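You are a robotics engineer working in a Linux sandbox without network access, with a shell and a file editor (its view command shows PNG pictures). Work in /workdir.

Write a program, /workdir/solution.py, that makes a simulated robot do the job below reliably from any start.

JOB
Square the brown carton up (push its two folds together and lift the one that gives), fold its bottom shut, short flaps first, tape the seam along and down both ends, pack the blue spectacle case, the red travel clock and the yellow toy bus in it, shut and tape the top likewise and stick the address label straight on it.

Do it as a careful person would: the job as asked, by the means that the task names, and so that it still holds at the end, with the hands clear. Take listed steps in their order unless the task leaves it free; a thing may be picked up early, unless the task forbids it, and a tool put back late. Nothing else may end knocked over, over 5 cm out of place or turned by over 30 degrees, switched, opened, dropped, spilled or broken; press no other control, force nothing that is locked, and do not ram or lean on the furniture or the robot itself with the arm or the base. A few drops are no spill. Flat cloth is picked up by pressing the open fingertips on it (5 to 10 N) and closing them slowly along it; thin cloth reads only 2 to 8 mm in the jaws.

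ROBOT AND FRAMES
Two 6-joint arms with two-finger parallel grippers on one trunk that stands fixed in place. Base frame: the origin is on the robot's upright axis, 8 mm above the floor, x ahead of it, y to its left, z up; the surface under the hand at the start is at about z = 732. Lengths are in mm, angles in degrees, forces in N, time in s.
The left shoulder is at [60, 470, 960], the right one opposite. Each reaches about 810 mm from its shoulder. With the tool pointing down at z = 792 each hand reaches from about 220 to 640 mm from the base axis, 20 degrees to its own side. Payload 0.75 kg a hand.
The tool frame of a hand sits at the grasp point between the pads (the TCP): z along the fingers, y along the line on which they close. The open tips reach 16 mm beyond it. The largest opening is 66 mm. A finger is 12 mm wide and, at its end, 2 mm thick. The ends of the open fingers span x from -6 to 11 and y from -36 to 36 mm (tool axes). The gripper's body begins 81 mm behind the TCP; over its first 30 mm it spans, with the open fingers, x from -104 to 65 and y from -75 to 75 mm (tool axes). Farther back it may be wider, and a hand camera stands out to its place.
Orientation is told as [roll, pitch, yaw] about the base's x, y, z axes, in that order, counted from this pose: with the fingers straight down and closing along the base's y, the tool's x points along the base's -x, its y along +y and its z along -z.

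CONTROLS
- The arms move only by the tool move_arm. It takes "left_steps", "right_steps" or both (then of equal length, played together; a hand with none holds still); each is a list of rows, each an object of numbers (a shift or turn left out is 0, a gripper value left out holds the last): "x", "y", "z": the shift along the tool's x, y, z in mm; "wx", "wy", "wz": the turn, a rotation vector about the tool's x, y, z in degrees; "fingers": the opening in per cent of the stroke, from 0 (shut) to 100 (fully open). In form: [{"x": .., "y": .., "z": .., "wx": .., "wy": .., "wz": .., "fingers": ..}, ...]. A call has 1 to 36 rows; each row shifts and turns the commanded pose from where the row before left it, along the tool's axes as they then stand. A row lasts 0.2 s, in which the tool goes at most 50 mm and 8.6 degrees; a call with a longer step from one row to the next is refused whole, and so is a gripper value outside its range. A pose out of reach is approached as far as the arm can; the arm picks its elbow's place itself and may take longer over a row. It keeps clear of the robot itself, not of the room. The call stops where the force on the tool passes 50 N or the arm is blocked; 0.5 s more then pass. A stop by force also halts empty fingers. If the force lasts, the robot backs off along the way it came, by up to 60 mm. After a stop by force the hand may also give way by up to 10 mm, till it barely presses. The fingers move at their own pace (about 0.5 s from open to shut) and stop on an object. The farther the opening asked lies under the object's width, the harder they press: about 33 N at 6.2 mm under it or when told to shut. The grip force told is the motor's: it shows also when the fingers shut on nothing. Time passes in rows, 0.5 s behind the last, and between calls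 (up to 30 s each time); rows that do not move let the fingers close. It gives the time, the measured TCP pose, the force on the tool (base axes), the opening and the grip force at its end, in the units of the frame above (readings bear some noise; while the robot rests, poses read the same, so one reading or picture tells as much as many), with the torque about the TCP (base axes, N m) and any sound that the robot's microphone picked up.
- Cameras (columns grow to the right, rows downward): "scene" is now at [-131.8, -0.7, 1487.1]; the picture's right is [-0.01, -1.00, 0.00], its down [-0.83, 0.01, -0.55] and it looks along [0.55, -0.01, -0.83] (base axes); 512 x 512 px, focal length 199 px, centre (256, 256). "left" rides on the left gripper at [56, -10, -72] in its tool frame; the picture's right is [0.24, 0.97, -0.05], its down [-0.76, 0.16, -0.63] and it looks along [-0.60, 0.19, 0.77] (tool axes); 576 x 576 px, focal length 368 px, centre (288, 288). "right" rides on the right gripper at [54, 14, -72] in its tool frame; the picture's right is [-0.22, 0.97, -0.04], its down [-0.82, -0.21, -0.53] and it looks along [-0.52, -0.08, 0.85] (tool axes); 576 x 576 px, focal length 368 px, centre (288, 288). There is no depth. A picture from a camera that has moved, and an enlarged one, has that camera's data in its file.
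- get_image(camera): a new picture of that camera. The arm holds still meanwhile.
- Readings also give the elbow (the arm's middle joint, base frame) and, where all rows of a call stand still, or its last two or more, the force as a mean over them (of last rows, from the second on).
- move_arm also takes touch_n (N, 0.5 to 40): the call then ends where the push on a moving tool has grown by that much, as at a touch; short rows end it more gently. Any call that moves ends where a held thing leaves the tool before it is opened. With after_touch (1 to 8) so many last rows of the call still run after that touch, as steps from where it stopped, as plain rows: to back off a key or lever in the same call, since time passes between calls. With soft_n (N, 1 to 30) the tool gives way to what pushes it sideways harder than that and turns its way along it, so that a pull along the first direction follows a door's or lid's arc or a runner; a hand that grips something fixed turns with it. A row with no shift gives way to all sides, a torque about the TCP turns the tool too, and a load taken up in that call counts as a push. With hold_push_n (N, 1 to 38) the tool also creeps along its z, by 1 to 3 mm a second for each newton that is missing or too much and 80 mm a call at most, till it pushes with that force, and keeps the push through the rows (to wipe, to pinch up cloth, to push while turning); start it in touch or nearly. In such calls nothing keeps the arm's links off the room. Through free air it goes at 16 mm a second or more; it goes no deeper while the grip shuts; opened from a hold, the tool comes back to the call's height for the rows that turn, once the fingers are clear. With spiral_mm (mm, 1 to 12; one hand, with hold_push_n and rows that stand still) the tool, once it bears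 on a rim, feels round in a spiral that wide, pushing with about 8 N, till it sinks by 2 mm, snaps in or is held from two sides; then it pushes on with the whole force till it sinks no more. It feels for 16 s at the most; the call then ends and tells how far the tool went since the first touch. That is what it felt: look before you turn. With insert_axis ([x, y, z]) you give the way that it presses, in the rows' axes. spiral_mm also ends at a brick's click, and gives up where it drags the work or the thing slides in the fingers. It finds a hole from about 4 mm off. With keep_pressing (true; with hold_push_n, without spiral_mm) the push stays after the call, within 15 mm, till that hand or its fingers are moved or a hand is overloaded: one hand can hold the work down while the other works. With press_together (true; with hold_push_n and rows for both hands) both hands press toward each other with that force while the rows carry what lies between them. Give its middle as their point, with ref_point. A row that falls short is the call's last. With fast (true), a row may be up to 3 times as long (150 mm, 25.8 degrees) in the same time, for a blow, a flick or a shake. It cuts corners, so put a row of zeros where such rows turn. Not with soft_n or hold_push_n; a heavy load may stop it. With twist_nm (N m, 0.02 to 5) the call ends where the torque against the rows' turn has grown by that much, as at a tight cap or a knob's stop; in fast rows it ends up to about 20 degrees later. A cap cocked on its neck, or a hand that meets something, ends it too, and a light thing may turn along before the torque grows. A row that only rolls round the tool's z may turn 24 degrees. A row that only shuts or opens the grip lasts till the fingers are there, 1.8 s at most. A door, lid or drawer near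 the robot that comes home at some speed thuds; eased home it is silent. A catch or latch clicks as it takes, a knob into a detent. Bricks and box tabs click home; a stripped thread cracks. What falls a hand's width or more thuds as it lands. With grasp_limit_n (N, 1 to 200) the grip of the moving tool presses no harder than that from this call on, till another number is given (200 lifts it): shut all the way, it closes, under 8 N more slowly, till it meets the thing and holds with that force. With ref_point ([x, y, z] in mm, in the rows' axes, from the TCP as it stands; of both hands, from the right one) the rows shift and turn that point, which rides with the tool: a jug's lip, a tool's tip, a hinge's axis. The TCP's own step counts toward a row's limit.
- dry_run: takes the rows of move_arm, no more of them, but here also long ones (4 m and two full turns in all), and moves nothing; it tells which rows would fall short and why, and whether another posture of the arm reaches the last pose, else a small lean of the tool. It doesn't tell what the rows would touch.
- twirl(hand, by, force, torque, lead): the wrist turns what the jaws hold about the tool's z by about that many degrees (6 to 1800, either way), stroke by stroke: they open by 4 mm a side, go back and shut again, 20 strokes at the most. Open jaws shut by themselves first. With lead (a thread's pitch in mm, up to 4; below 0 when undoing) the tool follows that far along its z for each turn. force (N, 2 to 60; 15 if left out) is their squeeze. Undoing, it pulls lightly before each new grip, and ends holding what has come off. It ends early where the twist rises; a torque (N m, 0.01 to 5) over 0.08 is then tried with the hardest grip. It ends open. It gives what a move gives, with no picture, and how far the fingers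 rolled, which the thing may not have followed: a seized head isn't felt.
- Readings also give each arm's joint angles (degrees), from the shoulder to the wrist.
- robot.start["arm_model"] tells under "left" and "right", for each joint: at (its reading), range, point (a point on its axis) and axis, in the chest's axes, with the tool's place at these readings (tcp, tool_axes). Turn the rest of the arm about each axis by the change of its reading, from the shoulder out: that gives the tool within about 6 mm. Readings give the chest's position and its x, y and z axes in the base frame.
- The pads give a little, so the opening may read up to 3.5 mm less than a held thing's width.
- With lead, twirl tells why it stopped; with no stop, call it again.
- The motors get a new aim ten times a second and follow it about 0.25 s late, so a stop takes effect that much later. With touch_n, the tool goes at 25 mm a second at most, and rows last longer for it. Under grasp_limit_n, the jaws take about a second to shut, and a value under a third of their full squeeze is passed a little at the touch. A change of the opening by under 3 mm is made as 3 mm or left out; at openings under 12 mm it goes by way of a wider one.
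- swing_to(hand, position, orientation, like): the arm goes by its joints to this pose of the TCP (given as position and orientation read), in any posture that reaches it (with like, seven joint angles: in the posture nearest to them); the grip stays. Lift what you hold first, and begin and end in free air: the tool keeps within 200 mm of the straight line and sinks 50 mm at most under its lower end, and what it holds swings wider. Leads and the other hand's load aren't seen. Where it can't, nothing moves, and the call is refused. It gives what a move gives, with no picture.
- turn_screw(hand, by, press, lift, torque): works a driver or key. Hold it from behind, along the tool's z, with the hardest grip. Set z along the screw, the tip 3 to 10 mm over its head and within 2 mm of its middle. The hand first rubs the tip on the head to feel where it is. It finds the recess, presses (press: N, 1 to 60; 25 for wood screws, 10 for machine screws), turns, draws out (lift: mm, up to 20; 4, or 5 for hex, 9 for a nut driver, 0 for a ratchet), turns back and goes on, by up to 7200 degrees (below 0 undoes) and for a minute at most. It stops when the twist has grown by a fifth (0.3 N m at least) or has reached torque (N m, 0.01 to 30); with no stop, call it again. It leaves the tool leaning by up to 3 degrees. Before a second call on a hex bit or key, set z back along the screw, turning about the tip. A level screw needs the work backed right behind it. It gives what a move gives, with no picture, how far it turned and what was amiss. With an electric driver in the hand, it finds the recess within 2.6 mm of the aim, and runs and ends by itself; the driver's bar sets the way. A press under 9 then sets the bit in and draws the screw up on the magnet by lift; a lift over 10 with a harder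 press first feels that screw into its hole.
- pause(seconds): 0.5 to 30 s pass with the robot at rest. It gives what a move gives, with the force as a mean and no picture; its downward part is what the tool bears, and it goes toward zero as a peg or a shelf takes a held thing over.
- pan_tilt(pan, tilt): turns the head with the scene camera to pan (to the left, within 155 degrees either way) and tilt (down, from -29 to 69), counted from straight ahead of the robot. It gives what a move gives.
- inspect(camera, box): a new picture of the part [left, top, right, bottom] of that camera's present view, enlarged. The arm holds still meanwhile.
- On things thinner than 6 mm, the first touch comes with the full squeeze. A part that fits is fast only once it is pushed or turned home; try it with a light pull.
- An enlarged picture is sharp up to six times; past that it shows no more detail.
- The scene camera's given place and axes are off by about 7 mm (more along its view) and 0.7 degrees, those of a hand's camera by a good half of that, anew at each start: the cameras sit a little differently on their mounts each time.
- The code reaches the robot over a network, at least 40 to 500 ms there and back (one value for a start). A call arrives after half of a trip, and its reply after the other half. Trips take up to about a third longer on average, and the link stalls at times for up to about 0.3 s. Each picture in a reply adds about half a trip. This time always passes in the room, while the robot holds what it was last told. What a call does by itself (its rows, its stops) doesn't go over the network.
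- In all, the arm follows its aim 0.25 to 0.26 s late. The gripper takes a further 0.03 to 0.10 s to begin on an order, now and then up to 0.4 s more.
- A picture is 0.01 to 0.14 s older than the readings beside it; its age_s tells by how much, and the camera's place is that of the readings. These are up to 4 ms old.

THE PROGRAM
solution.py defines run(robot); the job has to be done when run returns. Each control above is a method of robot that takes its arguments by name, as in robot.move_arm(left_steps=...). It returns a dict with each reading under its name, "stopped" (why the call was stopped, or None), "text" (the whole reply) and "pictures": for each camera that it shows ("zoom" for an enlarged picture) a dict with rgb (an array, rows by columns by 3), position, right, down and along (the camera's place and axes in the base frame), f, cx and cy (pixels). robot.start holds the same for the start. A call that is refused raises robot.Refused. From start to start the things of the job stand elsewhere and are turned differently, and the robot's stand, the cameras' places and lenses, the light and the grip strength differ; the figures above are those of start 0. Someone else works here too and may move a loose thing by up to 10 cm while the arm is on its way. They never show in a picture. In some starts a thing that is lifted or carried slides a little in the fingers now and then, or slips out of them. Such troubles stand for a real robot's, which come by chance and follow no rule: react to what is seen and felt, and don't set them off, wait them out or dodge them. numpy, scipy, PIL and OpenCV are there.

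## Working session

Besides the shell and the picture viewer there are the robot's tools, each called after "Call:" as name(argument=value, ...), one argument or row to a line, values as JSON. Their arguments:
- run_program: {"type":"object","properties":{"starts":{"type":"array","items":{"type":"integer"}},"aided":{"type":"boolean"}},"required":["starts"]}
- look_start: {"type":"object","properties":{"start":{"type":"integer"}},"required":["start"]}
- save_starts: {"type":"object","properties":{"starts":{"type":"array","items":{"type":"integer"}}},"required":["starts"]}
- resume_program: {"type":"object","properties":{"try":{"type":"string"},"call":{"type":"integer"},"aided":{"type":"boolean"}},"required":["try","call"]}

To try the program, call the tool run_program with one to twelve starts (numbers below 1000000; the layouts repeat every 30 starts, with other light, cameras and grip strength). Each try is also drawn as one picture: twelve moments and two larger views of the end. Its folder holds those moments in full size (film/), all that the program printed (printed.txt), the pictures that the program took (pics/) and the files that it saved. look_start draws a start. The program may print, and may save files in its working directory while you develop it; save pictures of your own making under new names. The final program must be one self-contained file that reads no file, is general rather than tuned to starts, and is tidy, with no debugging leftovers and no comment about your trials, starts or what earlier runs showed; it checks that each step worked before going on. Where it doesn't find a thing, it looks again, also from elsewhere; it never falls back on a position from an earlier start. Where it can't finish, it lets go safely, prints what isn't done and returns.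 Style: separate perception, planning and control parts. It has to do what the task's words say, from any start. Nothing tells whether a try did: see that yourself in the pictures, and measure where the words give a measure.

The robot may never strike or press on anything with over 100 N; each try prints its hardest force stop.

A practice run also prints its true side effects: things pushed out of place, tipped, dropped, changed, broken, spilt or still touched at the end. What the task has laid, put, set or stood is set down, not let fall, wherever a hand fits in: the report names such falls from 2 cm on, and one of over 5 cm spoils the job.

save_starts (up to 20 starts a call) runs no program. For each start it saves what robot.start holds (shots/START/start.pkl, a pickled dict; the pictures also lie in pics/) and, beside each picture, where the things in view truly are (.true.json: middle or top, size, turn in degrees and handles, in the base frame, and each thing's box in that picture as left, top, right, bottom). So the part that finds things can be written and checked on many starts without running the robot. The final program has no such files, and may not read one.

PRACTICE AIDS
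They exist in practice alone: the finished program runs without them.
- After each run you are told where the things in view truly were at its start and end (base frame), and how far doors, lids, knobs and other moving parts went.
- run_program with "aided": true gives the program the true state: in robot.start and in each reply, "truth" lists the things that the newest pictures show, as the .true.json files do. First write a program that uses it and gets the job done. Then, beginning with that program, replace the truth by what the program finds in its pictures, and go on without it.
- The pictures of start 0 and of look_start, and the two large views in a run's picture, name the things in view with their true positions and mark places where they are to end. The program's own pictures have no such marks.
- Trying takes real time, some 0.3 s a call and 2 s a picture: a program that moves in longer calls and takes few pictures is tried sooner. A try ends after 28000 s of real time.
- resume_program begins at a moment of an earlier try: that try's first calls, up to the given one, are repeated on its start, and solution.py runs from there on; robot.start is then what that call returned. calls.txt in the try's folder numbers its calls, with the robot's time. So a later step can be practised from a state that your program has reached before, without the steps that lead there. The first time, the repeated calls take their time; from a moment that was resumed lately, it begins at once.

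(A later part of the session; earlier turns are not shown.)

Call:
resume_program(
  try="018_start2",
  call=119,
  aided=true,
)

```text
start 2: the program ran to its end; ended at 242 s after 39 calls; force stops 0; side effects: none; picture: runs/026_start2/film.png
truly, at the start (base frame, mm): brown carton middle [417.0, -183.0, 732.0], turned -78.0 degrees; blue spectacle case middle [318.0, 267.0, 749.0], turned 62.0 degrees; brown carton inside top [374.0, -192.0, 804.0], turned -78.0 degrees; red travel clock middle [546.0, 268.0, 744.0], turned 137.0 degrees; yellow toy bus middle [423.0, 77.0, 749.0], turned -21.0 degrees; address label middle [584.0, 51.0, 806.0], turned -57.0 degrees; brown carton left bottom flap middle [329.0, -166.0, 739.0], turned to 0.0 degrees (shut 90.0, open 0.0); brown carton left wall middle [410.0, -149.0, 739.0], turned to 2.0 degrees (shut 90.0, open 0.0); brown carton front bottom flap middle [333.0, -201.0, 732.0], turned to 0.0 degrees (shut 90.0, open 0.0); brown carton left top flap middle [491.0, -131.0, 739.0], turned to 0.0 degrees (shut 90.0, open 0.0); brown carton front top flap middle [502.0, -165.0, 732.0], turned to 0.0 degrees (shut 90.0, open 0.0); brown carton back bottom flap middle [362.0, -338.0, 741.0], turned to 0.0 degrees (shut 90.0, open 0.0); brown carton back wall middle [446.0, -320.0, 741.0], turned to 178.0 degrees (shut 90.0, open 0.0); brown carton back top flap middle [531.0, -302.0, 741.0], turned to 0.0 degrees (shut 90.0, open 0.0); label feeder middle [606.0, 65.0, 768.0], turned -57.0 degrees
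truly, at the end (base frame, mm): brown carton middle [354.0, -156.0, 852.0], turned -50.0 degrees; blue spectacle case middle [318.0, 267.0, 749.0], turned 62.0 degrees; brown carton inside top [409.0, -110.0, 897.0], turned -50.0 degrees; red travel clock middle [546.0, 268.0, 744.0], turned 137.0 degrees; yellow toy bus middle [423.0, 77.0, 749.0], turned -21.0 degrees; address label middle [584.0, 51.0, 806.0], turned -57.0 degrees; brown carton left bottom flap middle [362.0, -55.0, 907.0], turned to 77.5 degrees (shut 90.0, open 0.0); brown carton back bottom flap middle [458.0, -68.0, 938.0], turned to 12.6 degrees (shut 90.0, open 0.0); brown carton front bottom flap middle [361.0, -150.0, 937.0], turned to 14.9 degrees (shut 90.0, open 0.0); brown carton left wall middle [340.0, -28.0, 852.0], turned to 90.1 degrees (shut 90.0, open 0.0); brown carton back wall middle [464.0, -63.0, 852.0], turned to 89.9 degrees (shut 90.0, open 0.0); brown carton right bottom flap middle [455.0, -165.0, 905.0], turned to 79.3 degrees (shut 90.0, open 0.0); brown carton right wall middle [478.0, -191.0, 852.0], turned to 90.1 degrees (shut 90.0, open 0.0); brown carton left top flap middle [340.0, -28.0, 770.0], turned to 0.8 degrees (shut 90.0, open 0.0); brown carton back top flap middle [463.0, -64.0, 766.0], turned to 0.9 degrees (shut 90.0, open 0.0); brown carton front top flap middle [354.0, -156.0, 766.0], turned to 1.1 degrees (shut 90.0, open 0.0)
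truly, parts that move: brown carton left bottom flap turns from 90 (shut) to 0 (open) degrees: 0 at the start, 0 to 103.5 on the way, 77.5 at the end; brown carton left wall turns from 90 (shut) to 0 (open) degrees: 2 at the start, 2 to 90.1 on the way, 90.1 at the end; brown carton front bottom flap turns from 90 (shut) to 0 (open) degrees: 0 at the start, -1.5 to 52 on the way, 14.9 at the end; brown carton left top flap turns from 90 (shut) to 0 (open) degrees: 0 at the start, 0 to 0.9 on the way, 0.8 at the end; brown carton front top flap turns from 90 (shut) to 0 (open) degrees: 0 at the start, -0.2 to 1.6 on the way, 1.1 at the end; brown carton back bottom flap turns from 90 (shut) to 0 (open) degrees: 0 at the start, -0.7 to 24.3 on the way, 12.6 at the end; brown carton back wall turns from 90 (shut) to 0 (open) degrees: 178 at the start, 89.9 to 178 on the way, 89.9 at the end; brown carton back top flap turns from 90 (shut) to 0 (open) degrees: 0 at the start, 0 to 1.3 on the way, 0.9 at the end
b0 [0.0, -0.0, 1.1, 0.2] 91.2 [343.0, -217.0, 852.0] -56.0 90 [-1.1, -0.1, -0.4] [-0.3, 1.4, -0.9]
b2 [102.3, 95.1, 15.5, 19.0] 92.8 [352.0, -208.0, 852.0] -56.0 90 [-4.4, 6.8, 1.1] [-1.1, -10.2, 1.6]
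b3 [101.1, 95.1, 24.3, 31.6] 92.8 [367.0, -209.0, 852.0] -53.0 90 [-5.7, 10.3, 1.3] [1.5, -11.3, 2.9]
b4 [92.4, 96.0, 18.7, 42.7] 92.8 [373.0, -202.0, 852.0] -52.0 90 [-3.0, 4.9, 3.4] [2.0, -7.4, 3.4]
b5 [101.5, 100.0, 18.7, 48.6] 92.4 [380.0, -197.0, 853.0] -52.0 91 [-9.8, 10.9, 0.7] [5.0, -16.6, 2.2]
   >> stopped in row 5 (left hand): the arm was blocked (hand on s []
b6 [103.4, 102.5, 18.7, 51.9] 91.1 [394.0, -188.0, 853.0] -55.0 90 [-0.1, 0.1, 1.2] [2.2, 0.3, 2.7]
b7 [77.5, 79.3, 12.6, 14.9] 89.9 [354.0, -156.0, 852.0] -50.0 90 [4.0, -0.3, -0.8] [-1.3, -1.7, -0.7]
```

```bash
cd /workdir/runs/026_start2 && python3 ../../dev/mont.py 3 512 b4.png b6.png b7.png
```

```text
(no output)
```

View /workdir/tmp/m.png

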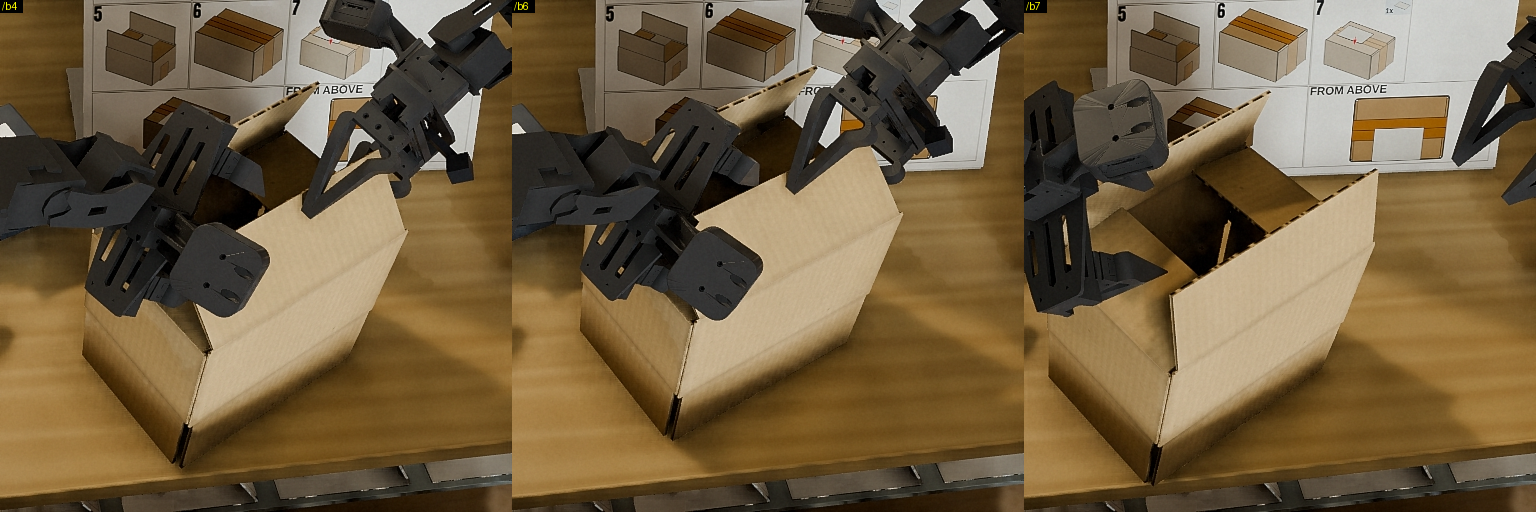

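```bash
cd /workdir
cat > dev/e10.py <<'EOF'
def run(robot):
    b=Bot(robot); z0=731
    b.snap('scene','s0'); b.snap('left','l0'); b.snap('right','r0')
    def state(tag,z=True):
        b.snap('left',tag+'l'); b.snap('right',tag+'r')
        if z: b.zoom([400,-120,z0+170],200,tag)
        print(tag,[b.T[f'brown carton {n} bottom flap']['now'] for n in ('left','right','back','front')],b.T['brown carton back wall']['now'],*[b.T['brown carton'][k] for k in ('centre','yaw','tilt')],f1(b.force('left')@E),f1(b.force('right')@E))
    C=(np.array(b.T['brown carton']['centre'])+b.T['brown carton back wall']['centre'])/2; C[2]=z0+171
    E=Rz(b.T['brown carton']['yaw'])
    F={'left':E,'right':E@Rz(180)}
    def at(h,tip,yaw=0.45,lean=52,w=0,roll=0):
        R=frame([sn(lean),-yaw,-cs(lean)],x=[0,0,-1]); R=rot(R[:,2],roll)@R
        return (C+F[h]@(np.array(tip,float)-16*R[:,2]),F[h]@R,w)
    b.move(**{h:[at(h,[-140,40,100],0,w=66),at(h,[-40,105,100]),at(h,[-10,95,50])] for h in SIDE})
    for h in SIDE: b.settle(h,*at(h,[-10,95,50])[:2])
    state('b0')
    def path(L,hands=SIDE):
        o={h:(b.cmd[h][0]-b.meas(h)[0],b.cmd[h][1]@b.meas(h)[1].T) for h in SIDE}
        b.move(**{h:[(at(h,*a)[0]+o[h][0],o[h][1]@at(h,*a)[1],at(h,*a)[2]) for a in L] for h in hands},step=8,turn=5,hold=2)
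    arc=lambda th,r=48:([-10,70-r*sn(th)+8*cs(th),r*cs(th)+8*sn(th)],)
    path([arc(10),arc(30)]); state('b1',0)
    path([arc(40)]); state('b2',0)
    path([arc(55)]); state('b3',0)
    path([arc(70)]); state('b4',0)
    path([arc(88)]); state('b5')
EOF
cat dev/base.py dev/e10.py > solution.py && python3 dev/fake.py 2 "{'brown carton':{'centre':[354,-156,733],'yaw':-50},'brown carton back wall':{'centre':[464,-63,733]},'brown carton right bottom flap':{'now':0}}" 2>&1 | tail -3; tail -1 runs/026_start2/calls.txt
```

```text
!! jump 3 line 193 left [ 60.   6. 108. -28.  17.  33.] [ 55.   8. 104.   3.  15.  -3.]
158 242.1 s inspect
```

Call:
resume_program(
  try="026_start2",
  call=158,
  aided=true,
)

```text
start 2: the program ran to its end; ended at 273 s after 27 calls; force stops 0; side effects: wj carton back bottom is still touched; wj carton front bottom is still touched; picture: runs/027_start2/film.png
truly, at the start (base frame, mm): brown carton middle [417.0, -183.0, 732.0], turned -78.0 degrees; blue spectacle case middle [318.0, 267.0, 749.0], turned 62.0 degrees; brown carton inside top [374.0, -192.0, 804.0], turned -78.0 degrees; red travel clock middle [546.0, 268.0, 744.0], turned 137.0 degrees; yellow toy bus middle [423.0, 77.0, 749.0], turned -21.0 degrees; address label middle [584.0, 51.0, 806.0], turned -57.0 degrees; brown carton left bottom flap middle [329.0, -166.0, 739.0], turned to 0.0 degrees (shut 90.0, open 0.0); brown carton left wall middle [410.0, -149.0, 739.0], turned to 2.0 degrees (shut 90.0, open 0.0); brown carton front bottom flap middle [333.0, -201.0, 732.0], turned to 0.0 degrees (shut 90.0, open 0.0); brown carton left top flap middle [491.0, -131.0, 739.0], turned to 0.0 degrees (shut 90.0, open 0.0); brown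 carton front top flap middle [502.0, -165.0, 732.0], turned to 0.0 degrees (shut 90.0, open 0.0); brown carton back bottom flap middle [362.0, -338.0, 741.0], turned to 0.0 degrees (shut 90.0, open 0.0); brown carton back wall middle [446.0, -320.0, 741.0], turned to 178.0 degrees (shut 90.0, open 0.0); brown carton back top flap middle [531.0, -302.0, 741.0], turned to 0.0 degrees (shut 90.0, open 0.0); label feeder middle [606.0, 65.0, 768.0], turned -57.0 degrees
truly, at the end (base frame, mm): brown carton middle [380.0, -134.0, 851.0], turned -53.0 degrees; blue spectacle case middle [318.0, 267.0, 749.0], turned 62.0 degrees; red travel clock middle [546.0, 268.0, 744.0], turned 137.0 degrees; yellow toy bus middle [423.0, 77.0, 749.0], turned -21.0 degrees; address label middle [584.0, 51.0, 806.0], turned -57.0 degrees; brown carton front bottom flap middle [391.0, -125.0, 935.0], turned to 22.7 degrees (shut 90.0, open 0.0); brown carton back bottom flap middle [485.0, -56.0, 934.0], turned to 22.4 degrees (shut 90.0, open 0.0); brown carton left bottom flap middle [395.0, -33.0, 903.0], turned to 81.8 degrees (shut 90.0, open 0.0); brown carton right bottom flap middle [480.0, -148.0, 903.0], turned to 81.9 degrees (shut 90.0, open 0.0); brown carton back wall middle [495.0, -48.0, 850.0], turned to 90.1 degrees (shut 90.0, open 0.0); brown carton left wall middle [374.0, -5.0, 851.0], turned to 89.9 degrees (shut 90.0, open 0.0); brown carton right wall middle [501.0, -177.0, 851.0], turned to 89.9 degrees (shut 90.0, open 0.0); brown carton front top flap middle [374.0, -138.0, 765.0], turned to -9.3 degrees (shut 90.0, open 0.0); brown carton back top flap middle [488.0, -54.0, 765.0], turned to 14.2 degrees (shut 90.0, open 0.0); brown carton left top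 flap middle [374.0, -6.0, 768.0], turned to 0.8 degrees (shut 90.0, open 0.0); label feeder middle [606.0, 65.0, 768.0], turned -57.0 degrees
truly, parts that move: brown carton left bottom flap turns from 90 (shut) to 0 (open) degrees: 0 at the start, 0 to 103.5 on the way, 81.8 at the end; brown carton left wall turns from 90 (shut) to 0 (open) degrees: 2 at the start, 2 to 90.1 on the way, 89.9 at the end; brown carton front bottom flap turns from 90 (shut) to 0 (open) degrees: 0 at the start, -1.5 to 52 on the way, 22.7 at the end; brown carton left top flap turns from 90 (shut) to 0 (open) degrees: 0 at the start, 0 to 0.9 on the way, 0.8 at the end; brown carton front top flap turns from 90 (shut) to 0 (open) degrees: 0 at the start, -9.3 to 1.6 on the way, -9.3 at the end; brown carton back bottom flap turns from 90 (shut) to 0 (open) degrees: 0 at the start, -0.7 to 24.3 on the way, 22.4 at the end; brown carton back wall turns from 90 (shut) to 0 (open) degrees: 178 at the start, 89.9 to 178 on the way, 90.1 at the end; brown carton back top flap turns from 90 (shut) to 0 (open) degrees: 0 at the start, 0 to 14.2 on the way, 14.2 at the end
b0 [77.5, 79.3, 12.6, 14.9] 89.9 [354.0, -156.0, 852.0] -50.0 90 [-2.2, 0.2, -0.1] [-0.1, -1.2, 0.1]
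b1 [77.8, 79.2, 13.4, 15.1] 89.9 [354.0, -156.0, 852.0] -51.0 90 [1.8, 3.6, 0.7] [0.2, -6.6, 2.2]
b2 [78.6, 79.2, 15.4, 16.0] 90.0 [360.0, -150.0, 852.0] -51.0 90 [3.4, 7.8, 2.6] [0.8, -13.1, 7.0]
b3 [79.9, 80.0, 17.9, 18.0] 90.1 [368.0, -143.0, 851.0] -51.0 90 [-3.4, 15.1, 5.8] [1.9, -21.4, 16.3]
   >> stopped in row 4 (left hand): the arm was blocked; the comma []
b4 [80.4, 80.3, 16.0, 17.9] 90.1 [368.0, -142.0, 852.0] -51.0 90 [-0.8, 1.3, 2.1] [1.9, -2.7, 4.3]
b5 [81.7, 81.7, 21.9, 22.2] 90.1 [380.0, -134.0, 851.0] -53.0 90 [-8.2, 14.8, 13.1] [2.6, -17.3, 26.0]
```

```bash
cd /workdir
cat > dev/e11.py <<'EOF'
def run(robot):
    b=Bot(robot); z0=731
    b.snap('scene','s0'); b.snap('left','l0'); b.snap('right','r0')
    def state(tag,z=True):
        b.snap('left',tag+'l'); b.snap('right',tag+'r')
        if z: b.zoom([400,-160,z0+170],200,tag)
        print(tag,[b.T[f'brown carton {n} bottom flap']['now'] for n in ('left','right','back','front')],b.T['brown carton back wall']['now'],np.round((b.T['brown carton']['centre']-C)@E+[0,72,50]),*[b.T['brown carton'][k] for k in ('yaw','tilt')],*[np.round(b.force(h)@E) for h in SIDE],*[np.round((b.cmd[h][0]-b.meas(h)[0])@E) for h in SIDE])
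    C=(np.array(b.T['brown carton']['centre'])+b.T['brown carton back wall']['centre'])/2; C[2]=z0+171
    E=Rz(b.T['brown carton']['yaw'])
    F={'left':E,'right':E@Rz(180)}
    def at(h,tip,roll=0,w=66,which=-1,yaw=0.12,lean=55):
        # local: x inward along the seam, y toward own long flap; which: -1 inner finger tip, 0 middle, 1 outer
        R=frame([sn(lean),-yaw,-cs(lean)],x=[0,0,-1]); R=rot(R[:,2],roll)@R
        yy=R[:,1]*np.sign(R[1,1])
        p=np.array(tip,float)-which*yy*(w/2+1)-16*R[:,2]
        return (C+F[h]@p,F[h]@R,w)
    b.by('right',[20,-60,20])
    for h in ('right','left'):
        A=at(h,[-150,0,125],0,66,0,0); b.swing(h,*A[:2])
    b.move(**{h:at(h,[-135,0,48],0,66,0,0) for h in SIDE})
    def path(**L):
        o={h:(b.cmd[h][0]-b.meas(h)[0],b.cmd[h][1]@b.meas(h)[1].T) for h in SIDE}
        b.move(**{h:[(at(h,*a)[0]+o[h][0],o[h][1]@at(h,*a)[1],at(h,*a)[2]) for a in L[h]] for h in L},step=8,turn=5,hold=1)
    both=lambda L:path(left=L,right=L)
    both([([-130,0,48],0,66,0,0)])
    sarc=lambda th,y,r=48:[-105+r*sn(th)-6*cs(th),y,-3.5+r*cs(th)+8*sn(th)]
    both([(sarc(a,0),0,66,0,0) for a in (0,20,40,60,80,100,110)])
    both([(sarc(a,0),0,66,0,0) for a in (80,60,40)]+[([-135,0,50],0,66,0,0),([-135,34,50],)])
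    both([(sarc(a,34),) for a in (35,60,80,104)]); state('b0',0)
    larc=lambda th,r=46:[-45,70-r*sn(th)+5*cs(th),r*cs(th)+8*sn(th)]
    stop=([-58,75,-8],0,44,1)
    path(left=[stop],right=[([-58,36,-8],25),([-58,32,-8],50)]); state('b1')
    def act(th):
        o=np.array(larc(th,38+th/8)); roll=np.degrees(np.arcsin((o[2]+8)/68/sn(55))); o[0]=-58+68*sn(roll)*cs(55)
        return (o,roll,66,1)
    for k,th in enumerate((25,40,55,70,85)):
        path(left=[stop],right=[act(th)]); state(f'c{k}',k%2==0)
    path(right=[([-58,30,5],-10,66,1),([-60,34,5],-22,66,1,0.3),([-60,34,5],-22,33,1,0.3),([-60,34,5],-22,0,1,0.3)])
    path(left=[([-58,85,-8],0,44,1),([-58,90,52],-20,66,1)]); state('d0')
    for k,th in enumerate((30,50,70,88)):
        path(left=[([-58,*larc(th,50-th/8)[1:]],-20,66,1)]); state(f'd{k+1}',0)
    path(left=[([-58,34,3],0,66,1,0)]); state('e0')
    b.by('right',[0,0,60]); state('e1')
EOF
cat dev/base.py dev/e11.py > solution.py && python3 dev/fake.py 2 "{'brown carton':{'centre':[343,-217,733],'yaw':-56},'brown carton back wall':{'centre':[461,-137,733]},'brown carton right bottom flap':{'now':0}}" 2>&1 | tail -3
```

```text
(no output)
```

Call:
resume_program(
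  try="018_start2",
  call=119,
  aided=true,
)

```text
start 2: the program ran to its end; ended at 263 s after 60 calls; force stops 0; side effects: wj carton is still touched; wj carton left bottom is still touched; wj carton front bottom is still touched; wj carton back bottom is still touched; wj carton right bottom is still touched; picture: runs/028_start2/film.png
truly, at the start (base frame, mm): brown carton middle [417.0, -183.0, 732.0], turned -78.0 degrees; blue spectacle case middle [318.0, 267.0, 749.0], turned 62.0 degrees; brown carton inside top [374.0, -192.0, 804.0], turned -78.0 degrees; red travel clock middle [546.0, 268.0, 744.0], turned 137.0 degrees; yellow toy bus middle [423.0, 77.0, 749.0], turned -21.0 degrees; address label middle [584.0, 51.0, 806.0], turned -57.0 degrees; brown carton left bottom flap middle [329.0, -166.0, 739.0], turned to 0.0 degrees (shut 90.0, open 0.0); brown carton left wall middle [410.0, -149.0, 739.0], turned to 2.0 degrees (shut 90.0, open 0.0); brown carton front bottom flap middle [333.0, -201.0, 732.0], turned to 0.0 degrees (shut 90.0, open 0.0); brown carton left top flap middle [491.0, -131.0, 739.0], turned to 0.0 degrees (shut 90.0, open 0.0); brown carton front top flap middle [502.0, -165.0, 732.0], turned to 0.0 degrees (shut 90.0, open 0.0); brown carton back bottom flap middle [362.0, -338.0, 741.0], turned to 0.0 degrees (shut 90.0, open 0.0); brown carton back wall middle [446.0, -320.0, 741.0], turned to 178.0 degrees (shut 90.0, open 0.0); brown carton back top flap middle [531.0, -302.0, 741.0], turned to 0.0 degrees (shut 90.0, open 0.0); label feeder middle [606.0, 65.0, 768.0], turned -57.0 degrees
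truly, at the end (base frame, mm): brown carton middle [351.0, -215.0, 891.0], turned -48.0 degrees; blue spectacle case middle [318.0, 267.0, 749.0], turned 62.0 degrees; brown carton inside top [401.0, -170.0, 941.0], turned -48.0 degrees; yellow toy bus middle [423.0, 77.0, 749.0], turned -21.0 degrees; address label middle [584.0, 51.0, 806.0], turned -57.0 degrees; brown carton left bottom flap middle [355.0, -118.0, 932.0], turned to 107.5 degrees (shut 90.0, open 0.0); brown carton back wall middle [462.0, -125.0, 903.0], turned to 92.5 degrees (shut 90.0, open 0.0); brown carton back bottom flap middle [455.0, -130.0, 989.0], turned to 1.5 degrees (shut 90.0, open 0.0); brown carton front bottom flap middle [344.0, -221.0, 977.0], turned to -2.6 degrees (shut 90.0, open 0.0); brown carton right bottom flap middle [454.0, -226.0, 931.0], turned to 112.9 degrees (shut 90.0, open 0.0); brown carton left wall middle [336.0, -90.0, 896.0], turned to 87.5 degrees (shut 90.0, open 0.0); brown carton right wall middle [477.0, -250.0, 898.0], turned to 87.5 degrees (shut 90.0, open 0.0); brown carton front top flap middle [349.0, -218.0, 806.0], turned to -17.6 degrees (shut 90.0, open 0.0); brown carton back top flap middle [464.0, -124.0, 817.0], turned to 8.9 degrees (shut 90.0, open 0.0); brown carton left top flap middle [342.0, -86.0, 814.0], turned to 0.8 degrees (shut 90.0, open 0.0); brown carton right top flap middle [482.0, -245.0, 816.0], turned to 1.2 degrees (shut 90.0, open 0.0)
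truly, parts that move: brown carton left bottom flap turns from 90 (shut) to 0 (open) degrees: 0 at the start, 0 to 112.3 on the way, 107.5 at the end; brown carton left wall turns from 90 (shut) to 0 (open) degrees: 2 at the start, 2 to 92 on the way, 87.5 at the end; brown carton front bottom flap turns from 90 (shut) to 0 (open) degrees: 0 at the start, -4.9 to 16.6 on the way, -2.6 at the end; brown carton left top flap turns from 90 (shut) to 0 (open) degrees: 0 at the start, 0 to 0.9 on the way, 0.8 at the end; brown carton front top flap turns from 90 (shut) to 0 (open) degrees: 0 at the start, -37.3 to 7.4 on the way, -17.6 at the end; brown carton back bottom flap turns from 90 (shut) to 0 (open) degrees: 0 at the start, -0.9 to 1.6 on the way, 1.5 at the end; brown carton back wall turns from 90 (shut) to 0 (open) degrees: 178 at the start, 88 to 178 on the way, 92.5 at the end; brown carton back top flap turns from 90 (shut) to 0 (open) degrees: 0 at the start, -2.7 to 20.5 on the way, 8.9 at the end
b0 [87.1, 93.3, -0.7, -1.5] 92.8 [-12.   6.   0.] -53.0 90 [-3. -1.  5.] [1. 0. 6.] [ 3. -1.  4.] [-3. -3. -3.]
b1 [104.3, 101.6, -0.1, 4.9] 92.8 [-11.  -3.   0.] -53.0 90 [ 1. -0.  3.] [ 1.  1. 16.] [-1. -2.  4.] [-2. -4. -9.]
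c0 [110.6, 100.9, -0.1, 16.6] 90.1 [-12.   0.  -1.] -56.0 90 [3. 1. 2.] [-1. -0. 19.] [-1. -2. 10.] [  3.  -5. -15.]
c1 [112.3, 100.9, -0.1, 14.7] 91.9 [-11.  10.   0.] -53.0 90 [4. 3. 2.] [-5. -7. 26.] [  1. -10.  17.] [  9.  -4. -22.]
c2 [111.6, 101.6, -0.1, 7.1] 92.8 [-2. 21.  0.] -48.0 91 [0. 4. 0.] [ -3. -14.  32.] [  2. -25.  23.] [  9.  -1. -26.]
c3 [110.7, 104.2, -0.1, 7.7] 92.9 [19. 31. -4.] -38.0 90 [-1.  5. -2.] [  0. -16.  33.] [  4. -38.  29.] [ -0.  -2. -29.]
c4 [112.2, 106.7, -0.1, 6.6] 92.9 [36. 38. -4.] -30.0 90 [-6.  7. -2.] [  4. -16.  34.] [  6. -45.  35.] [-15.  -3. -32.]
d0 [67.0, 115.3, -0.9, -0.6] 88.0 [ 0. 24. -3.] -48.0 80 [ 0.  5. -5.] [ 3. -6. 13.] [  2. -33.  44.] [-5.  1. -3.]
d1 [66.9, 115.6, -0.7, 3.4] 91.1 [-1. 21. -4.] -45.0 77 [-2. 10. -5.] [  4. -10.  11.] [  1. -54.  52.] [-5.  3. -2.]
d2 [67.0, 114.8, -0.0, 4.7] 91.3 [ 2. 19. -2.] -45.0 75 [-8. 15. -4.] [  8. -16.  13.] [ -4. -83.  45.] [-7.  5. -3.]
   >> stopped in row 4 (left hand): the arm was blocked; the comma []
d3 [66.9, 114.1, -0.0, 2.5] 89.7 [ 1. 22. -1.] -48.0 77 [-1.  1. -1.] [ 1. -2.  7.] [0. 0. 0.] [0. 0. 0.]
d4 [66.9, 113.3, -0.0, -0.4] 93.0 [-1. 19. -1.] -48.0 79 [-4.  7.  7.] [-0. -4.  8.] [ -9. -45. -26.] [ 3.  1. -2.]
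   >> stopped in row 9 (left hand): the arm was blocked; the comma []
e0 [83.6, 113.0, 1.5, -1.7] 92.6 [-1. 14. -1.] -48.0 81 [-1.  0.  4.] [1. 1. 3.] [0. 0. 0.] [0. 0. 0.]
e1 [107.5, 112.9, 1.5, -2.6] 92.5 [ 1.  8. 39.] -48.0 85 [2. 1. 6.] [-2.  0. -9.] [-1.  0. -6.] [-0.  5. 18.]
```

```bash
cd /workdir/runs/028_start2 && python3 ../../dev/mont.py 3 512 b1.png c0.png c2.png
```

```text
(no output)
```

View /workdir/tmp/m.png

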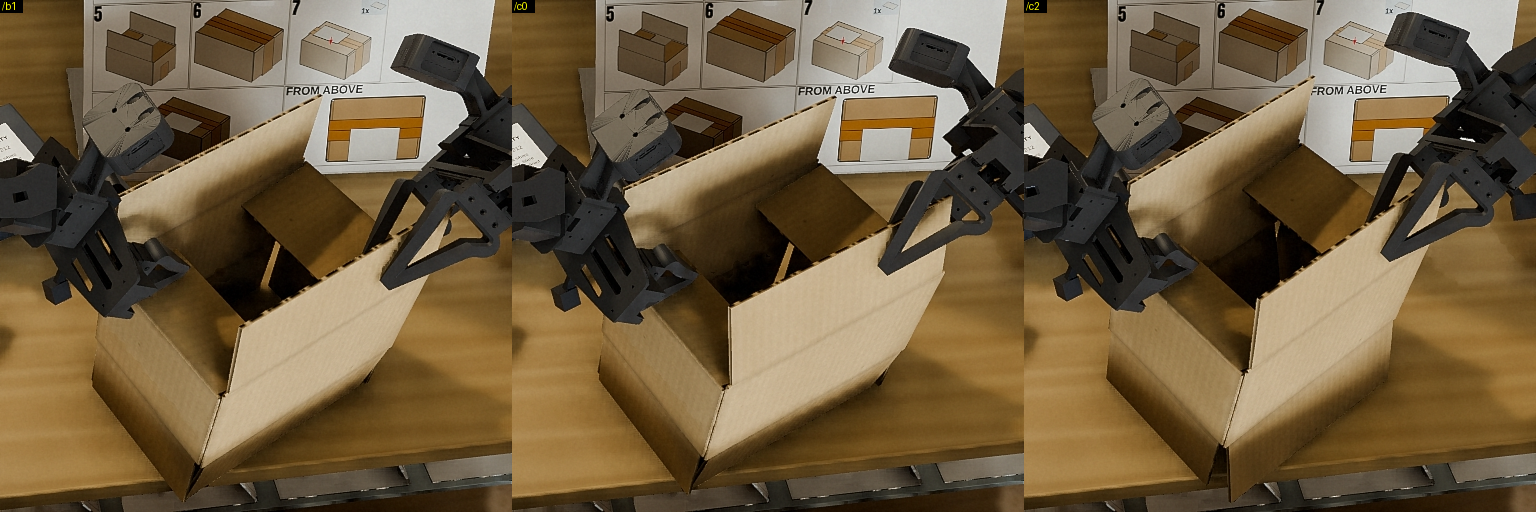

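```bash
cd /workdir
python3 - <<'EOF'
s=open('/workdir/dev/base.py').read()
s=s.replace("""            for h in W: s.cmd[h] = poses[h][min(a + 35, N - 1)]
        return r""","""            for h in W: s.cmd[h] = poses[h][min(a + 35, N - 1)]
        with open('log.jsonl','a') as f:
            for h in SIDE: f.write(json.dumps({'h':h,'t':s.r['clock'],'cp':s.cmd[h][0].tolist(),'cR':s.cmd[h][1].tolist(),**{k[len(h)+1:]:v for k,v in s.r.items() if k.startswith(h+'_')}})+'\\n')
        return r""")
open('/workdir/dev/base.py','w').write(s)
s=open('/workdir/dev/e11.py').read()
s=s.replace("""        o={h:(b.cmd[h][0]-b.meas(h)[0],b.cmd[h][1]@b.meas(h)[1].T) for h in SIDE}
""","""        o={h:((b.cmd[h][0]-b.meas(h)[0])*[1,1,0]+up*np.clip((b.cmd[h][0]-b.meas(h)[0])[2],-4,12),b.cmd[h][1]@b.meas(h)[1].T) for h in SIDE}
""")
s=s.replace("right=[([-58,36,-8],25),([-58,32,-8],50)]","right=[([-58,36,-8],25,66,-1,0.12,49),([-58,32,-8],55,66,-1,0.12,43)]")
s=s.replace("roll=np.degrees(np.arcsin((o[2]+8)/68/sn(55))); o[0]=-58+68*sn(roll)*cs(55)","lean=43+max(0,th-45)/4; roll=np.degrees(np.arcsin(min(0.9,(o[2]+8)/68/sn(lean)))); o[0]=-58+68*sn(roll)*cs(lean)").replace("return (o,roll,66,1)","return (o,roll,66,1,0.12,lean)").replace("larc(th,38+th/8)","larc(th,28+th/5)")
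open('/workdir/dev/e11.py','w').write(s)
EOF
cat dev/base.py dev/e11.py > solution.py && python3 dev/fake.py 2 "{'brown carton':{'centre':[343,-217,733],'yaw':-56},'brown carton back wall':{'centre':[461,-137,733]},'brown carton right bottom flap':{'now':0}}" 2>&1 | tail -3
```

```text
(no output)
```

Call:
resume_program(
  try="018_start2",
  call=119,
  aided=true,
)

```text
start 2: the program ran to its end; ended at 262 s after 60 calls; force stops 0; side effects: wj carton is still touched; wj carton left bottom is still touched; wj carton front bottom is still touched; wj carton right bottom is still touched; picture: runs/029_start2/film.png
truly, at the start (base frame, mm): brown carton middle [417.0, -183.0, 732.0], turned -78.0 degrees; blue spectacle case middle [318.0, 267.0, 749.0], turned 62.0 degrees; brown carton inside top [374.0, -192.0, 804.0], turned -78.0 degrees; red travel clock middle [546.0, 268.0, 744.0], turned 137.0 degrees; yellow toy bus middle [423.0, 77.0, 749.0], turned -21.0 degrees; address label middle [584.0, 51.0, 806.0], turned -57.0 degrees; brown carton left bottom flap middle [329.0, -166.0, 739.0], turned to 0.0 degrees (shut 90.0, open 0.0); brown carton left wall middle [410.0, -149.0, 739.0], turned to 2.0 degrees (shut 90.0, open 0.0); brown carton front bottom flap middle [333.0, -201.0, 732.0], turned to 0.0 degrees (shut 90.0, open 0.0); brown carton left top flap middle [491.0, -131.0, 739.0], turned to 0.0 degrees (shut 90.0, open 0.0); brown carton front top flap middle [502.0, -165.0, 732.0], turned to 0.0 degrees (shut 90.0, open 0.0); brown carton back bottom flap middle [362.0, -338.0, 741.0], turned to 0.0 degrees (shut 90.0, open 0.0); brown carton back wall middle [446.0, -320.0, 741.0], turned to 178.0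 degrees (shut 90.0, open 0.0); brown carton back top flap middle [531.0, -302.0, 741.0], turned to 0.0 degrees (shut 90.0, open 0.0); label feeder middle [606.0, 65.0, 768.0], turned -57.0 degrees
truly, at the end (base frame, mm): brown carton middle [369.0, -212.0, 877.0], turned -54.0 degrees; blue spectacle case middle [318.0, 267.0, 749.0], turned 62.0 degrees; brown carton inside top [418.0, -163.0, 926.0], turned -54.0 degrees; red travel clock middle [546.0, 268.0, 744.0], turned 137.0 degrees; yellow toy bus middle [423.0, 77.0, 749.0], turned -21.0 degrees; address label middle [584.0, 51.0, 806.0], turned -57.0 degrees; brown carton left bottom flap middle [378.0, -108.0, 896.0], turned to 118.4 degrees (shut 90.0, open 0.0); brown carton left wall middle [366.0, -86.0, 861.0], turned to 87.5 degrees (shut 90.0, open 0.0); brown carton right bottom flap middle [463.0, -221.0, 938.0], turned to 99.5 degrees (shut 90.0, open 0.0); brown carton front bottom flap middle [351.0, -203.0, 960.0], turned to -3.4 degrees (shut 90.0, open 0.0); brown carton right wall middle [490.0, -255.0, 906.0], turned to 87.5 degrees (shut 90.0, open 0.0); brown carton back bottom flap middle [470.0, -119.0, 974.0], turned to -1.4 degrees (shut 90.0, open 0.0); brown carton back wall middle [487.0, -130.0, 890.0], turned to 92.5 degrees (shut 90.0, open 0.0); brown carton left top flap middle [383.0, -97.0, 781.0], turned to 0.8 degrees (shut 90.0, open 0.0); brown carton front top flap middle [387.0, -221.0, 793.0], turned to 1.4 degrees (shut 90.0, open 0.0); brown carton right top flap middle [506.0, -265.0, 826.0], turned to -1.3 degrees (shut 90.0, open 0.0)
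truly, parts that move: brown carton left bottom flap turns from 90 (shut) to 0 (open) degrees: 0 at the start, 0 to 118.4 on the way, 118.4 at the end; brown carton left wall turns from 90 (shut) to 0 (open) degrees: 2 at the start, 2 to 92.8 on the way, 87.5 at the end; brown carton front bottom flap turns from 90 (shut) to 0 (open) degrees: 0 at the start, -3.8 to 5.1 on the way, -3.4 at the end; brown carton left top flap turns from 90 (shut) to 0 (open) degrees: 0 at the start, 0 to 0.9 on the way, 0.8 at the end; brown carton front top flap turns from 90 (shut) to 0 (open) degrees: 0 at the start, -12.4 to 8.7 on the way, 1.4 at the end; brown carton back bottom flap turns from 90 (shut) to 0 (open) degrees: 0 at the start, -4 to 1.1 on the way, -1.4 at the end; brown carton back wall turns from 90 (shut) to 0 (open) degrees: 178 at the start, 87.2 to 178 on the way, 92.5 at the end; brown carton back top flap turns from 90 (shut) to 0 (open) degrees: 0 at the start, -1.7 to 7.8 on the way, 7.8 at the end
b0 [94.3, 98.1, -1.5, -1.1] 92.7 [-20.  41.   0.] -70.0 90 [-2. -1.  5.] [-0.  1.  5.] [3. 2. 3.] [-1. -1. -2.]
b1 [113.0, 113.8, -1.5, -0.6] 92.0 [-21.  30.  -1.] -70.0 90 [ 2. -0.  3.] [-3.  2.  7.] [-1.  3.  6.] [ 7. -1. -1.]
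c0 [113.8, 113.6, -1.4, 4.9] 87.2 [-17.  27.   0.] -71.0 90 [ 5. -0.  2.] [-4.  3.  6.] [-1.  3. 10.] [16. -0.  1.]
c1 [115.2, 113.8, -1.4, 5.1] 87.2 [-6. 31.  0.] -66.0 90 [4. 1. 3.] [-5. -2.  4.] [-0.  3. 12.] [14.  3.  1.]
c2 [113.8, 112.1, -1.4, 1.4] 89.9 [-1. 47.  0.] -59.0 90 [ 4. -0.  2.] [-3. -4. 10.] [ 1.  2. 14.] [ 8.  3. -2.]
c3 [110.6, 109.9, -1.4, 1.4] 91.7 [-0. 64.  0.] -52.0 90 [3. 0. 1.] [-0. -4. 13.] [ 2.  2. 14.] [ 5.  0. -7.]
c4 [110.0, 109.0, -1.4, 1.4] 92.9 [-1. 77. -1.] -48.0 90 [1. 0. 2.] [-0. -5. 16.] [ 3.  1. 14.] [  4.  -0. -10.]
d0 [75.3, 103.0, -4.0, -2.1] 88.0 [-4. 48. -1.] -64.0 82 [-1. -1. -2.] [1. 2. 4.] [ 5. 12. 37.] [ 3. -2.  3.]
d1 [73.6, 99.5, -1.6, -1.2] 92.8 [-2. 45. -2.] -60.0 78 [3. 0. 1.] [1. 2. 0.] [ 1. -3. 23.] [0. 0. 5.]
d2 [72.1, 99.4, -1.5, -1.0] 92.8 [-2. 44. -3.] -59.0 77 [2. 0. 0.] [1. 1. 0.] [ 1. -3. 15.] [0. 1. 6.]
d3 [76.3, 99.4, -1.5, -1.0] 92.8 [-2. 44. -3.] -59.0 77 [-1.  0.  2.] [ 0.  2. -0.] [ 2. -5.  7.] [0. 1. 6.]
d4 [86.1, 99.2, -1.5, -2.7] 92.8 [-2. 42. -4.] -58.0 77 [-2.  1.  6.] [1. 0. 0.] [-1. -7. -2.] [-1.  2.  7.]
e0 [108.1, 99.2, -1.4, -3.4] 92.8 [-1. 40. -4.] -56.0 76 [1. 3. 6.] [-0. -0. -0.] [ -3. -12.  -3.] [-1.  2.  7.]
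e1 [118.4, 99.5, -1.4, -3.4] 92.5 [ 9. 24. 25.] -54.0 85 [0. 1. 4.] [ 0. -1. -7.] [-1. -5. -0.] [ 1.  8. 23.]
```

```bash
cd /workdir
cat > dev/ident.py <<'EOF'
import sys; sys.path.insert(0,'/workdir/dev')
from base import *
import glob
def jac(h,q):
    p,R=fk(h,q); J=np.zeros((6,6))
    for i in range(6):
        d=q.copy(); d[i]+=0.01; p2,R2=fk(h,d); J[:3,i]=(p2-p)/1000/np.radians(0.01); J[3:,i]=rotvec(R2@R.T)/0.01
    return J
if __name__=='__main__':
  D=[]
  for f in sys.argv[1:]:
    for l in open(f):
        r=json.loads(l); h=r['h']; q=six(r['joint angles']); qc=ik(h,np.array(r['cp']),np.array(r['cR']),q)
        qm=ik(h,np.array(r['position']),R_from_rpy(r['orientation']),q)
        if qc is None or qm is None: continue
        tau=jac(h,q).T@np.r_[r['force'],r['torque']]
        D.append((h,r['t'],qm,qc-qm,tau))
  np.set_printoptions(precision=2,suppress=True,linewidth=200)
  for d in D[::3]: print(d[0][0],d[1],np.round(d[2]),d[3],d[4])
EOF
python3 dev/ident.py runs/029_start2/log.jsonl
```

```text
l 186.1 [ 43. -13. 112.  22.  41. -32.] [0. 0. 0. 0. 0. 0.] [-0.09 -0.25 -0.71  0.06 -0.37  0.  ]
r 191.5 [   3.   39.   69.   46.  103. -122.] [ 0.43 -0.68 -0.47  0.26  0.27 -0.25] [-0.1   0.13 -0.39  0.18 -0.41  0.04]
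l 198.2 [ 65.  38.  78. -47.  11.  51.] [ 0.18  1.15  0.03 -0.3  -0.67  1.04] [-0.86 -9.6  -2.9  -0.39  0.67 -0.07]
r 204.2 [   1.   24.   96.   45.   94. -126.] [-0.46 -1.74  0.23  0.38  0.12 -0.45] [-0.16  0.12 -0.62  0.19 -0.48  0.01]
l 213.7 [ 56.  38.  81.  51.   9. -56.] [-0.28 -0.85  0.33 -1.3   0.16  1.81] [ 0.12 -2.44 -2.14  0.   -0.57 -0.11]
r 217.1 [ 15.  17. 106.  45.  73. -57.] [-1.77 -0.3  -0.42 -1.48 -0.04  1.34] [ 1.77 -2.48 -2.14  1.3   0.21 -0.33]
l 223.5 [ 56.  37.  82.  50.   9. -54.] [-0.25 -1.24 -0.09 -0.47  0.45  0.08] [ 0.05 -1.75 -2.07  0.24 -0.55  0.14]
r 227.3 [ 12.  26.  93.  49.  79. -86.] [-0.35  0.68 -0.07 -0.58 -0.66 -0.26] [-0.05 -5.55 -2.13  1.01  1.24 -0.11]
l 236.7 [ 57.  37.  82.  46.  10. -50.] [-0.74 -0.84 -0.4   1.69 -0.03 -1.8 ] [ 0.75 -2.33 -1.5   0.09 -0.26  0.  ]
r 240.1 [   7.   23.  108.   59.   74. -148.] [-0.3  -0.78  0.11 -0.69 -0.03 -0.76] [-0.54 -1.28 -1.2   1.06  0.05  0.34]
l 247.5 [61. 34. 77. 12. 13.  7.] [ 0.23 -1.01 -0.51  0.72  0.13 -0.39] [-0.28 -0.18 -0.47 -0.06 -0.26 -0.04]
r 250.3 [   7.   23.  108.   58.   74. -148.] [-0.04 -0.78 -0.03  0.12  0.17 -0.14] [-0.19 -0.03 -0.49  0.3  -0.26  0.05]
l 256.5 [ 64.  38.  78. -37.  12.  41.] [ 1.01  0.15  0.17  0.77  0.1  -0.57] [-1.69 -3.95 -2.67 -0.15 -0.56  0.03]
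r 259.7 [   7.   17.  106.   55.   79. -140.] [-0.03 -2.   -1.4   1.39  0.4   0.47] [ 0.2   2.59  1.85 -1.7  -0.49 -0.02]
```

```bash
cd /workdir && cat > dev/e12.py <<'EOF'
def run(robot):
    b=Bot(robot); rng=np.random.default_rng(0)
    b.snap('scene','s0'); z0=b.T['yellow toy bus']['foot_top_z'][0]
    park={'left':[330,420,1050],'right':[330,-520,1050]}
    rec=[]
    for h,n in (('right','blue spectacle case'),('left','yellow toy bus')):
        o='left' if h=='right' else 'right'
        b.swing(o,park[o],DOWN)
        t=b.T[n]; P=np.array(t['centre']); ax=Rz(t['yaw'])[:,0]
        rad=unit((P-shoulder(h))*[1,1,0]); ax*=np.sign(ax@rad)
        R=frame(-up+rad*(0.45 if h=='left' else 0),x=-ax)
        b.swing(h,P+100*up,R); b.go(h,P+55*up,R,66); b.settle(h,P+55*up,R,1); b.by(h,-50*up,step=15); b.grip(h,0); b.by(h,120*up)
        k=0
        while k<22:
            p=np.array([rng.uniform(280,480),rng.uniform(-230,60)+(100 if h=='left' else -100),z0+rng.uniform(140,260)])
            rad=unit((p-shoulder(h))*[1,1,0]); d=Rz(rng.uniform(-70,70))@rad; l=rng.uniform(0,65)
            R=frame(d*sn(l)-up*cs(l),x=-d)@Rz(rng.uniform(-80,80)); q=ik(h,p,R,b.q(h))
            if q is None or margin(q)<10 or q[4]<0: continue
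            try: b.swing(h,p,R,b.q(h))
            except robot.Refused: continue
            b.by(h,[0,0,0.01]); r=b.take(robot.get_image(camera=h)); k+=1
            if n in truth(r): rec.append({'h':h,'t':b.T[n],**{k[len(h)+1:]:v for k,v in b.r.items() if k.startswith(h+'_')}})
        R=frame(-up+unit((P-shoulder(h))*[1,1,0])*(0.45 if h=='left' else 0),x=-ax)
        b.swing(h,P+100*up,R); b.go(h,P+8*up); b.grip(h,66); b.by(h,100*up)
        Q=np.array([470,-200,z0]) if h=='right' else np.array([330,60,z0])
        rad=unit((Q-shoulder(h))*[1,1,0]); R=frame(-up+0.4*rad,x=-rad); tan=np.cross(up,rad)
        b.swing(h,tcp(Q+120*up,R),R); b.go(h,tcp(Q+20*up,R),R,0)
        for d in (-10,-10,-5,-5,-5): b.by(h,d*up,step=5,hold=2)
        for d in [10*tan]*2+[-10*tan]*4+[10*tan]*2+[5*rad]*2+[-5*rad]*4+[5*rad]*2: b.by(h,d,step=5,hold=2)
        b.by(h,[0,0,0.01],hold=20)
        for d in (5,5,5,10,100): b.by(h,d*up,step=10,hold=2)
    json.dump(rec,open('rec.json','w'))
EOF
cat dev/base.py dev/e12.py > solution.py && python3 dev/fake.py 15 2>&1 | tail -3
```

```text
(no output)
```

Call:
run_program(
  starts=[15],
  aided=true,
)

```text
start 15: the program ran to its end; ended at 316 s after 215 calls; force stops 2, the hardest at 58 N; side effects: none; picture: runs/030_start15/film.png
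truly, at the start (base frame, mm): blue spectacle case middle [322.0, -76.0, 764.0], turned -120.0 degrees; brown carton inside top [233.0, -404.0, 820.0], turned -111.0 degrees; red travel clock middle [584.0, 41.0, 761.0], turned -32.0 degrees; yellow toy bus middle [463.0, -9.0, 766.0], turned 85.0 degrees; address label middle [534.0, -173.0, 822.0], turned -110.0 degrees; brown carton left top flap middle [364.0, -416.0, 755.0], turned to 0.0 degrees (shut 90.0, open 0.0); brown carton front top flap middle [356.0, -451.0, 748.0], turned to 0.0 degrees (shut 90.0, open 0.0); brown carton left wall middle [287.0, -387.0, 755.0], turned to 2.0 degrees (shut 90.0, open 0.0); brown carton left bottom flap middle [210.0, -358.0, 755.0], turned to 0.0 degrees (shut 90.0, open 0.0); brown carton back top flap middle [306.0, -581.0, 757.0], turned to 0.0 degrees (shut 90.0, open 0.0); brown carton back wall middle [225.0, -551.0, 757.0], turned to 178.0 degrees (shut 90.0, open 0.0); parcel leaflet middle [680.0, -509.0, 879.0], turned -102.0 degrees; label feeder middle [559.0, -182.0, 784.0], turned -110.0 degrees; red tape gun middle [280.0, -753.0, 776.0], turned -47.0 degrees
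truly, at the end (base frame, mm): blue spectacle case middle [324.0, -80.0, 764.0], turned -120.0 degrees; brown carton inside top [233.0, -404.0, 820.0], turned -111.0 degrees; red travel clock middle [584.0, 41.0, 761.0], turned -32.0 degrees; yellow toy bus middle [463.0, -4.0, 766.0], turned 84.0 degrees; address label middle [534.0, -173.0, 822.0], turned -110.0 degrees; brown carton back top flap middle [306.0, -581.0, 757.0], turned to 0.0 degrees (shut 90.0, open 0.0); brown carton front top flap middle [356.0, -451.0, 748.0], turned to 0.0 degrees (shut 90.0, open 0.0); brown carton left top flap middle [364.0, -416.0, 755.0], turned to 0.0 degrees (shut 90.0, open 0.0); brown carton back wall middle [225.0, -551.0, 757.0], turned to 178.0 degrees (shut 90.0, open 0.0); brown carton left wall middle [287.0, -387.0, 755.0], turned to 2.0 degrees (shut 90.0, open 0.0); brown carton back bottom flap middle [145.0, -520.0, 757.0], turned to 0.0 degrees (shut 90.0, open 0.0); brown carton front bottom flap middle [194.0, -389.0, 748.0], turned to 0.0 degrees (shut 90.0, open 0.0); brown carton left bottom flap middle [210.0, -358.0, 755.0], turned to 0.0 degrees (shut 90.0, open 0.0); label feeder middle [559.0, -182.0, 784.0], turned -110.0 degrees; red tape gun middle [280.0, -753.0, 776.0], turned -47.0 degrees; parcel leaflet middle [680.0, -509.0, 879.0], turned -102.0 degrees
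truly, parts that move: brown carton left top flap turns from 90 (shut) to 0 (open) degrees: 0 at the start, 0 to 0 on the way, 0 at the end; brown carton front top flap turns from 90 (shut) to 0 (open) degrees: 0 at the start, 0 to 0 on the way, 0 at the end; brown carton left wall turns from 90 (shut) to 0 (open) degrees: 2 at the start, 2 to 2 on the way, 2 at the end; brown carton left bottom flap turns from 90 (shut) to 0 (open) degrees: 0 at the start, 0 to 0 on the way, 0 at the end; brown carton back top flap turns from 90 (shut) to 0 (open) degrees: 0 at the start, 0 to 0 on the way, 0 at the end; brown carton back wall turns from 90 (shut) to 0 (open) degrees: 178 at the start, 178 to 178 on the way, 178 at the end; brown carton back bottom flap turns from 90 (shut) to 0 (open) degrees: 0 at the start, 0 to 0 on the way, 0 at the end; brown carton front bottom flap turns from 90 (shut) to 0 (open) degrees: 0 at the start, 0 to 0 on the way, 0 at the end
   >> stopped in row 2 (right hand): the force on the tool passed  []
   >> stopped in row 3 (left hand): the force on the tool passed i []
```

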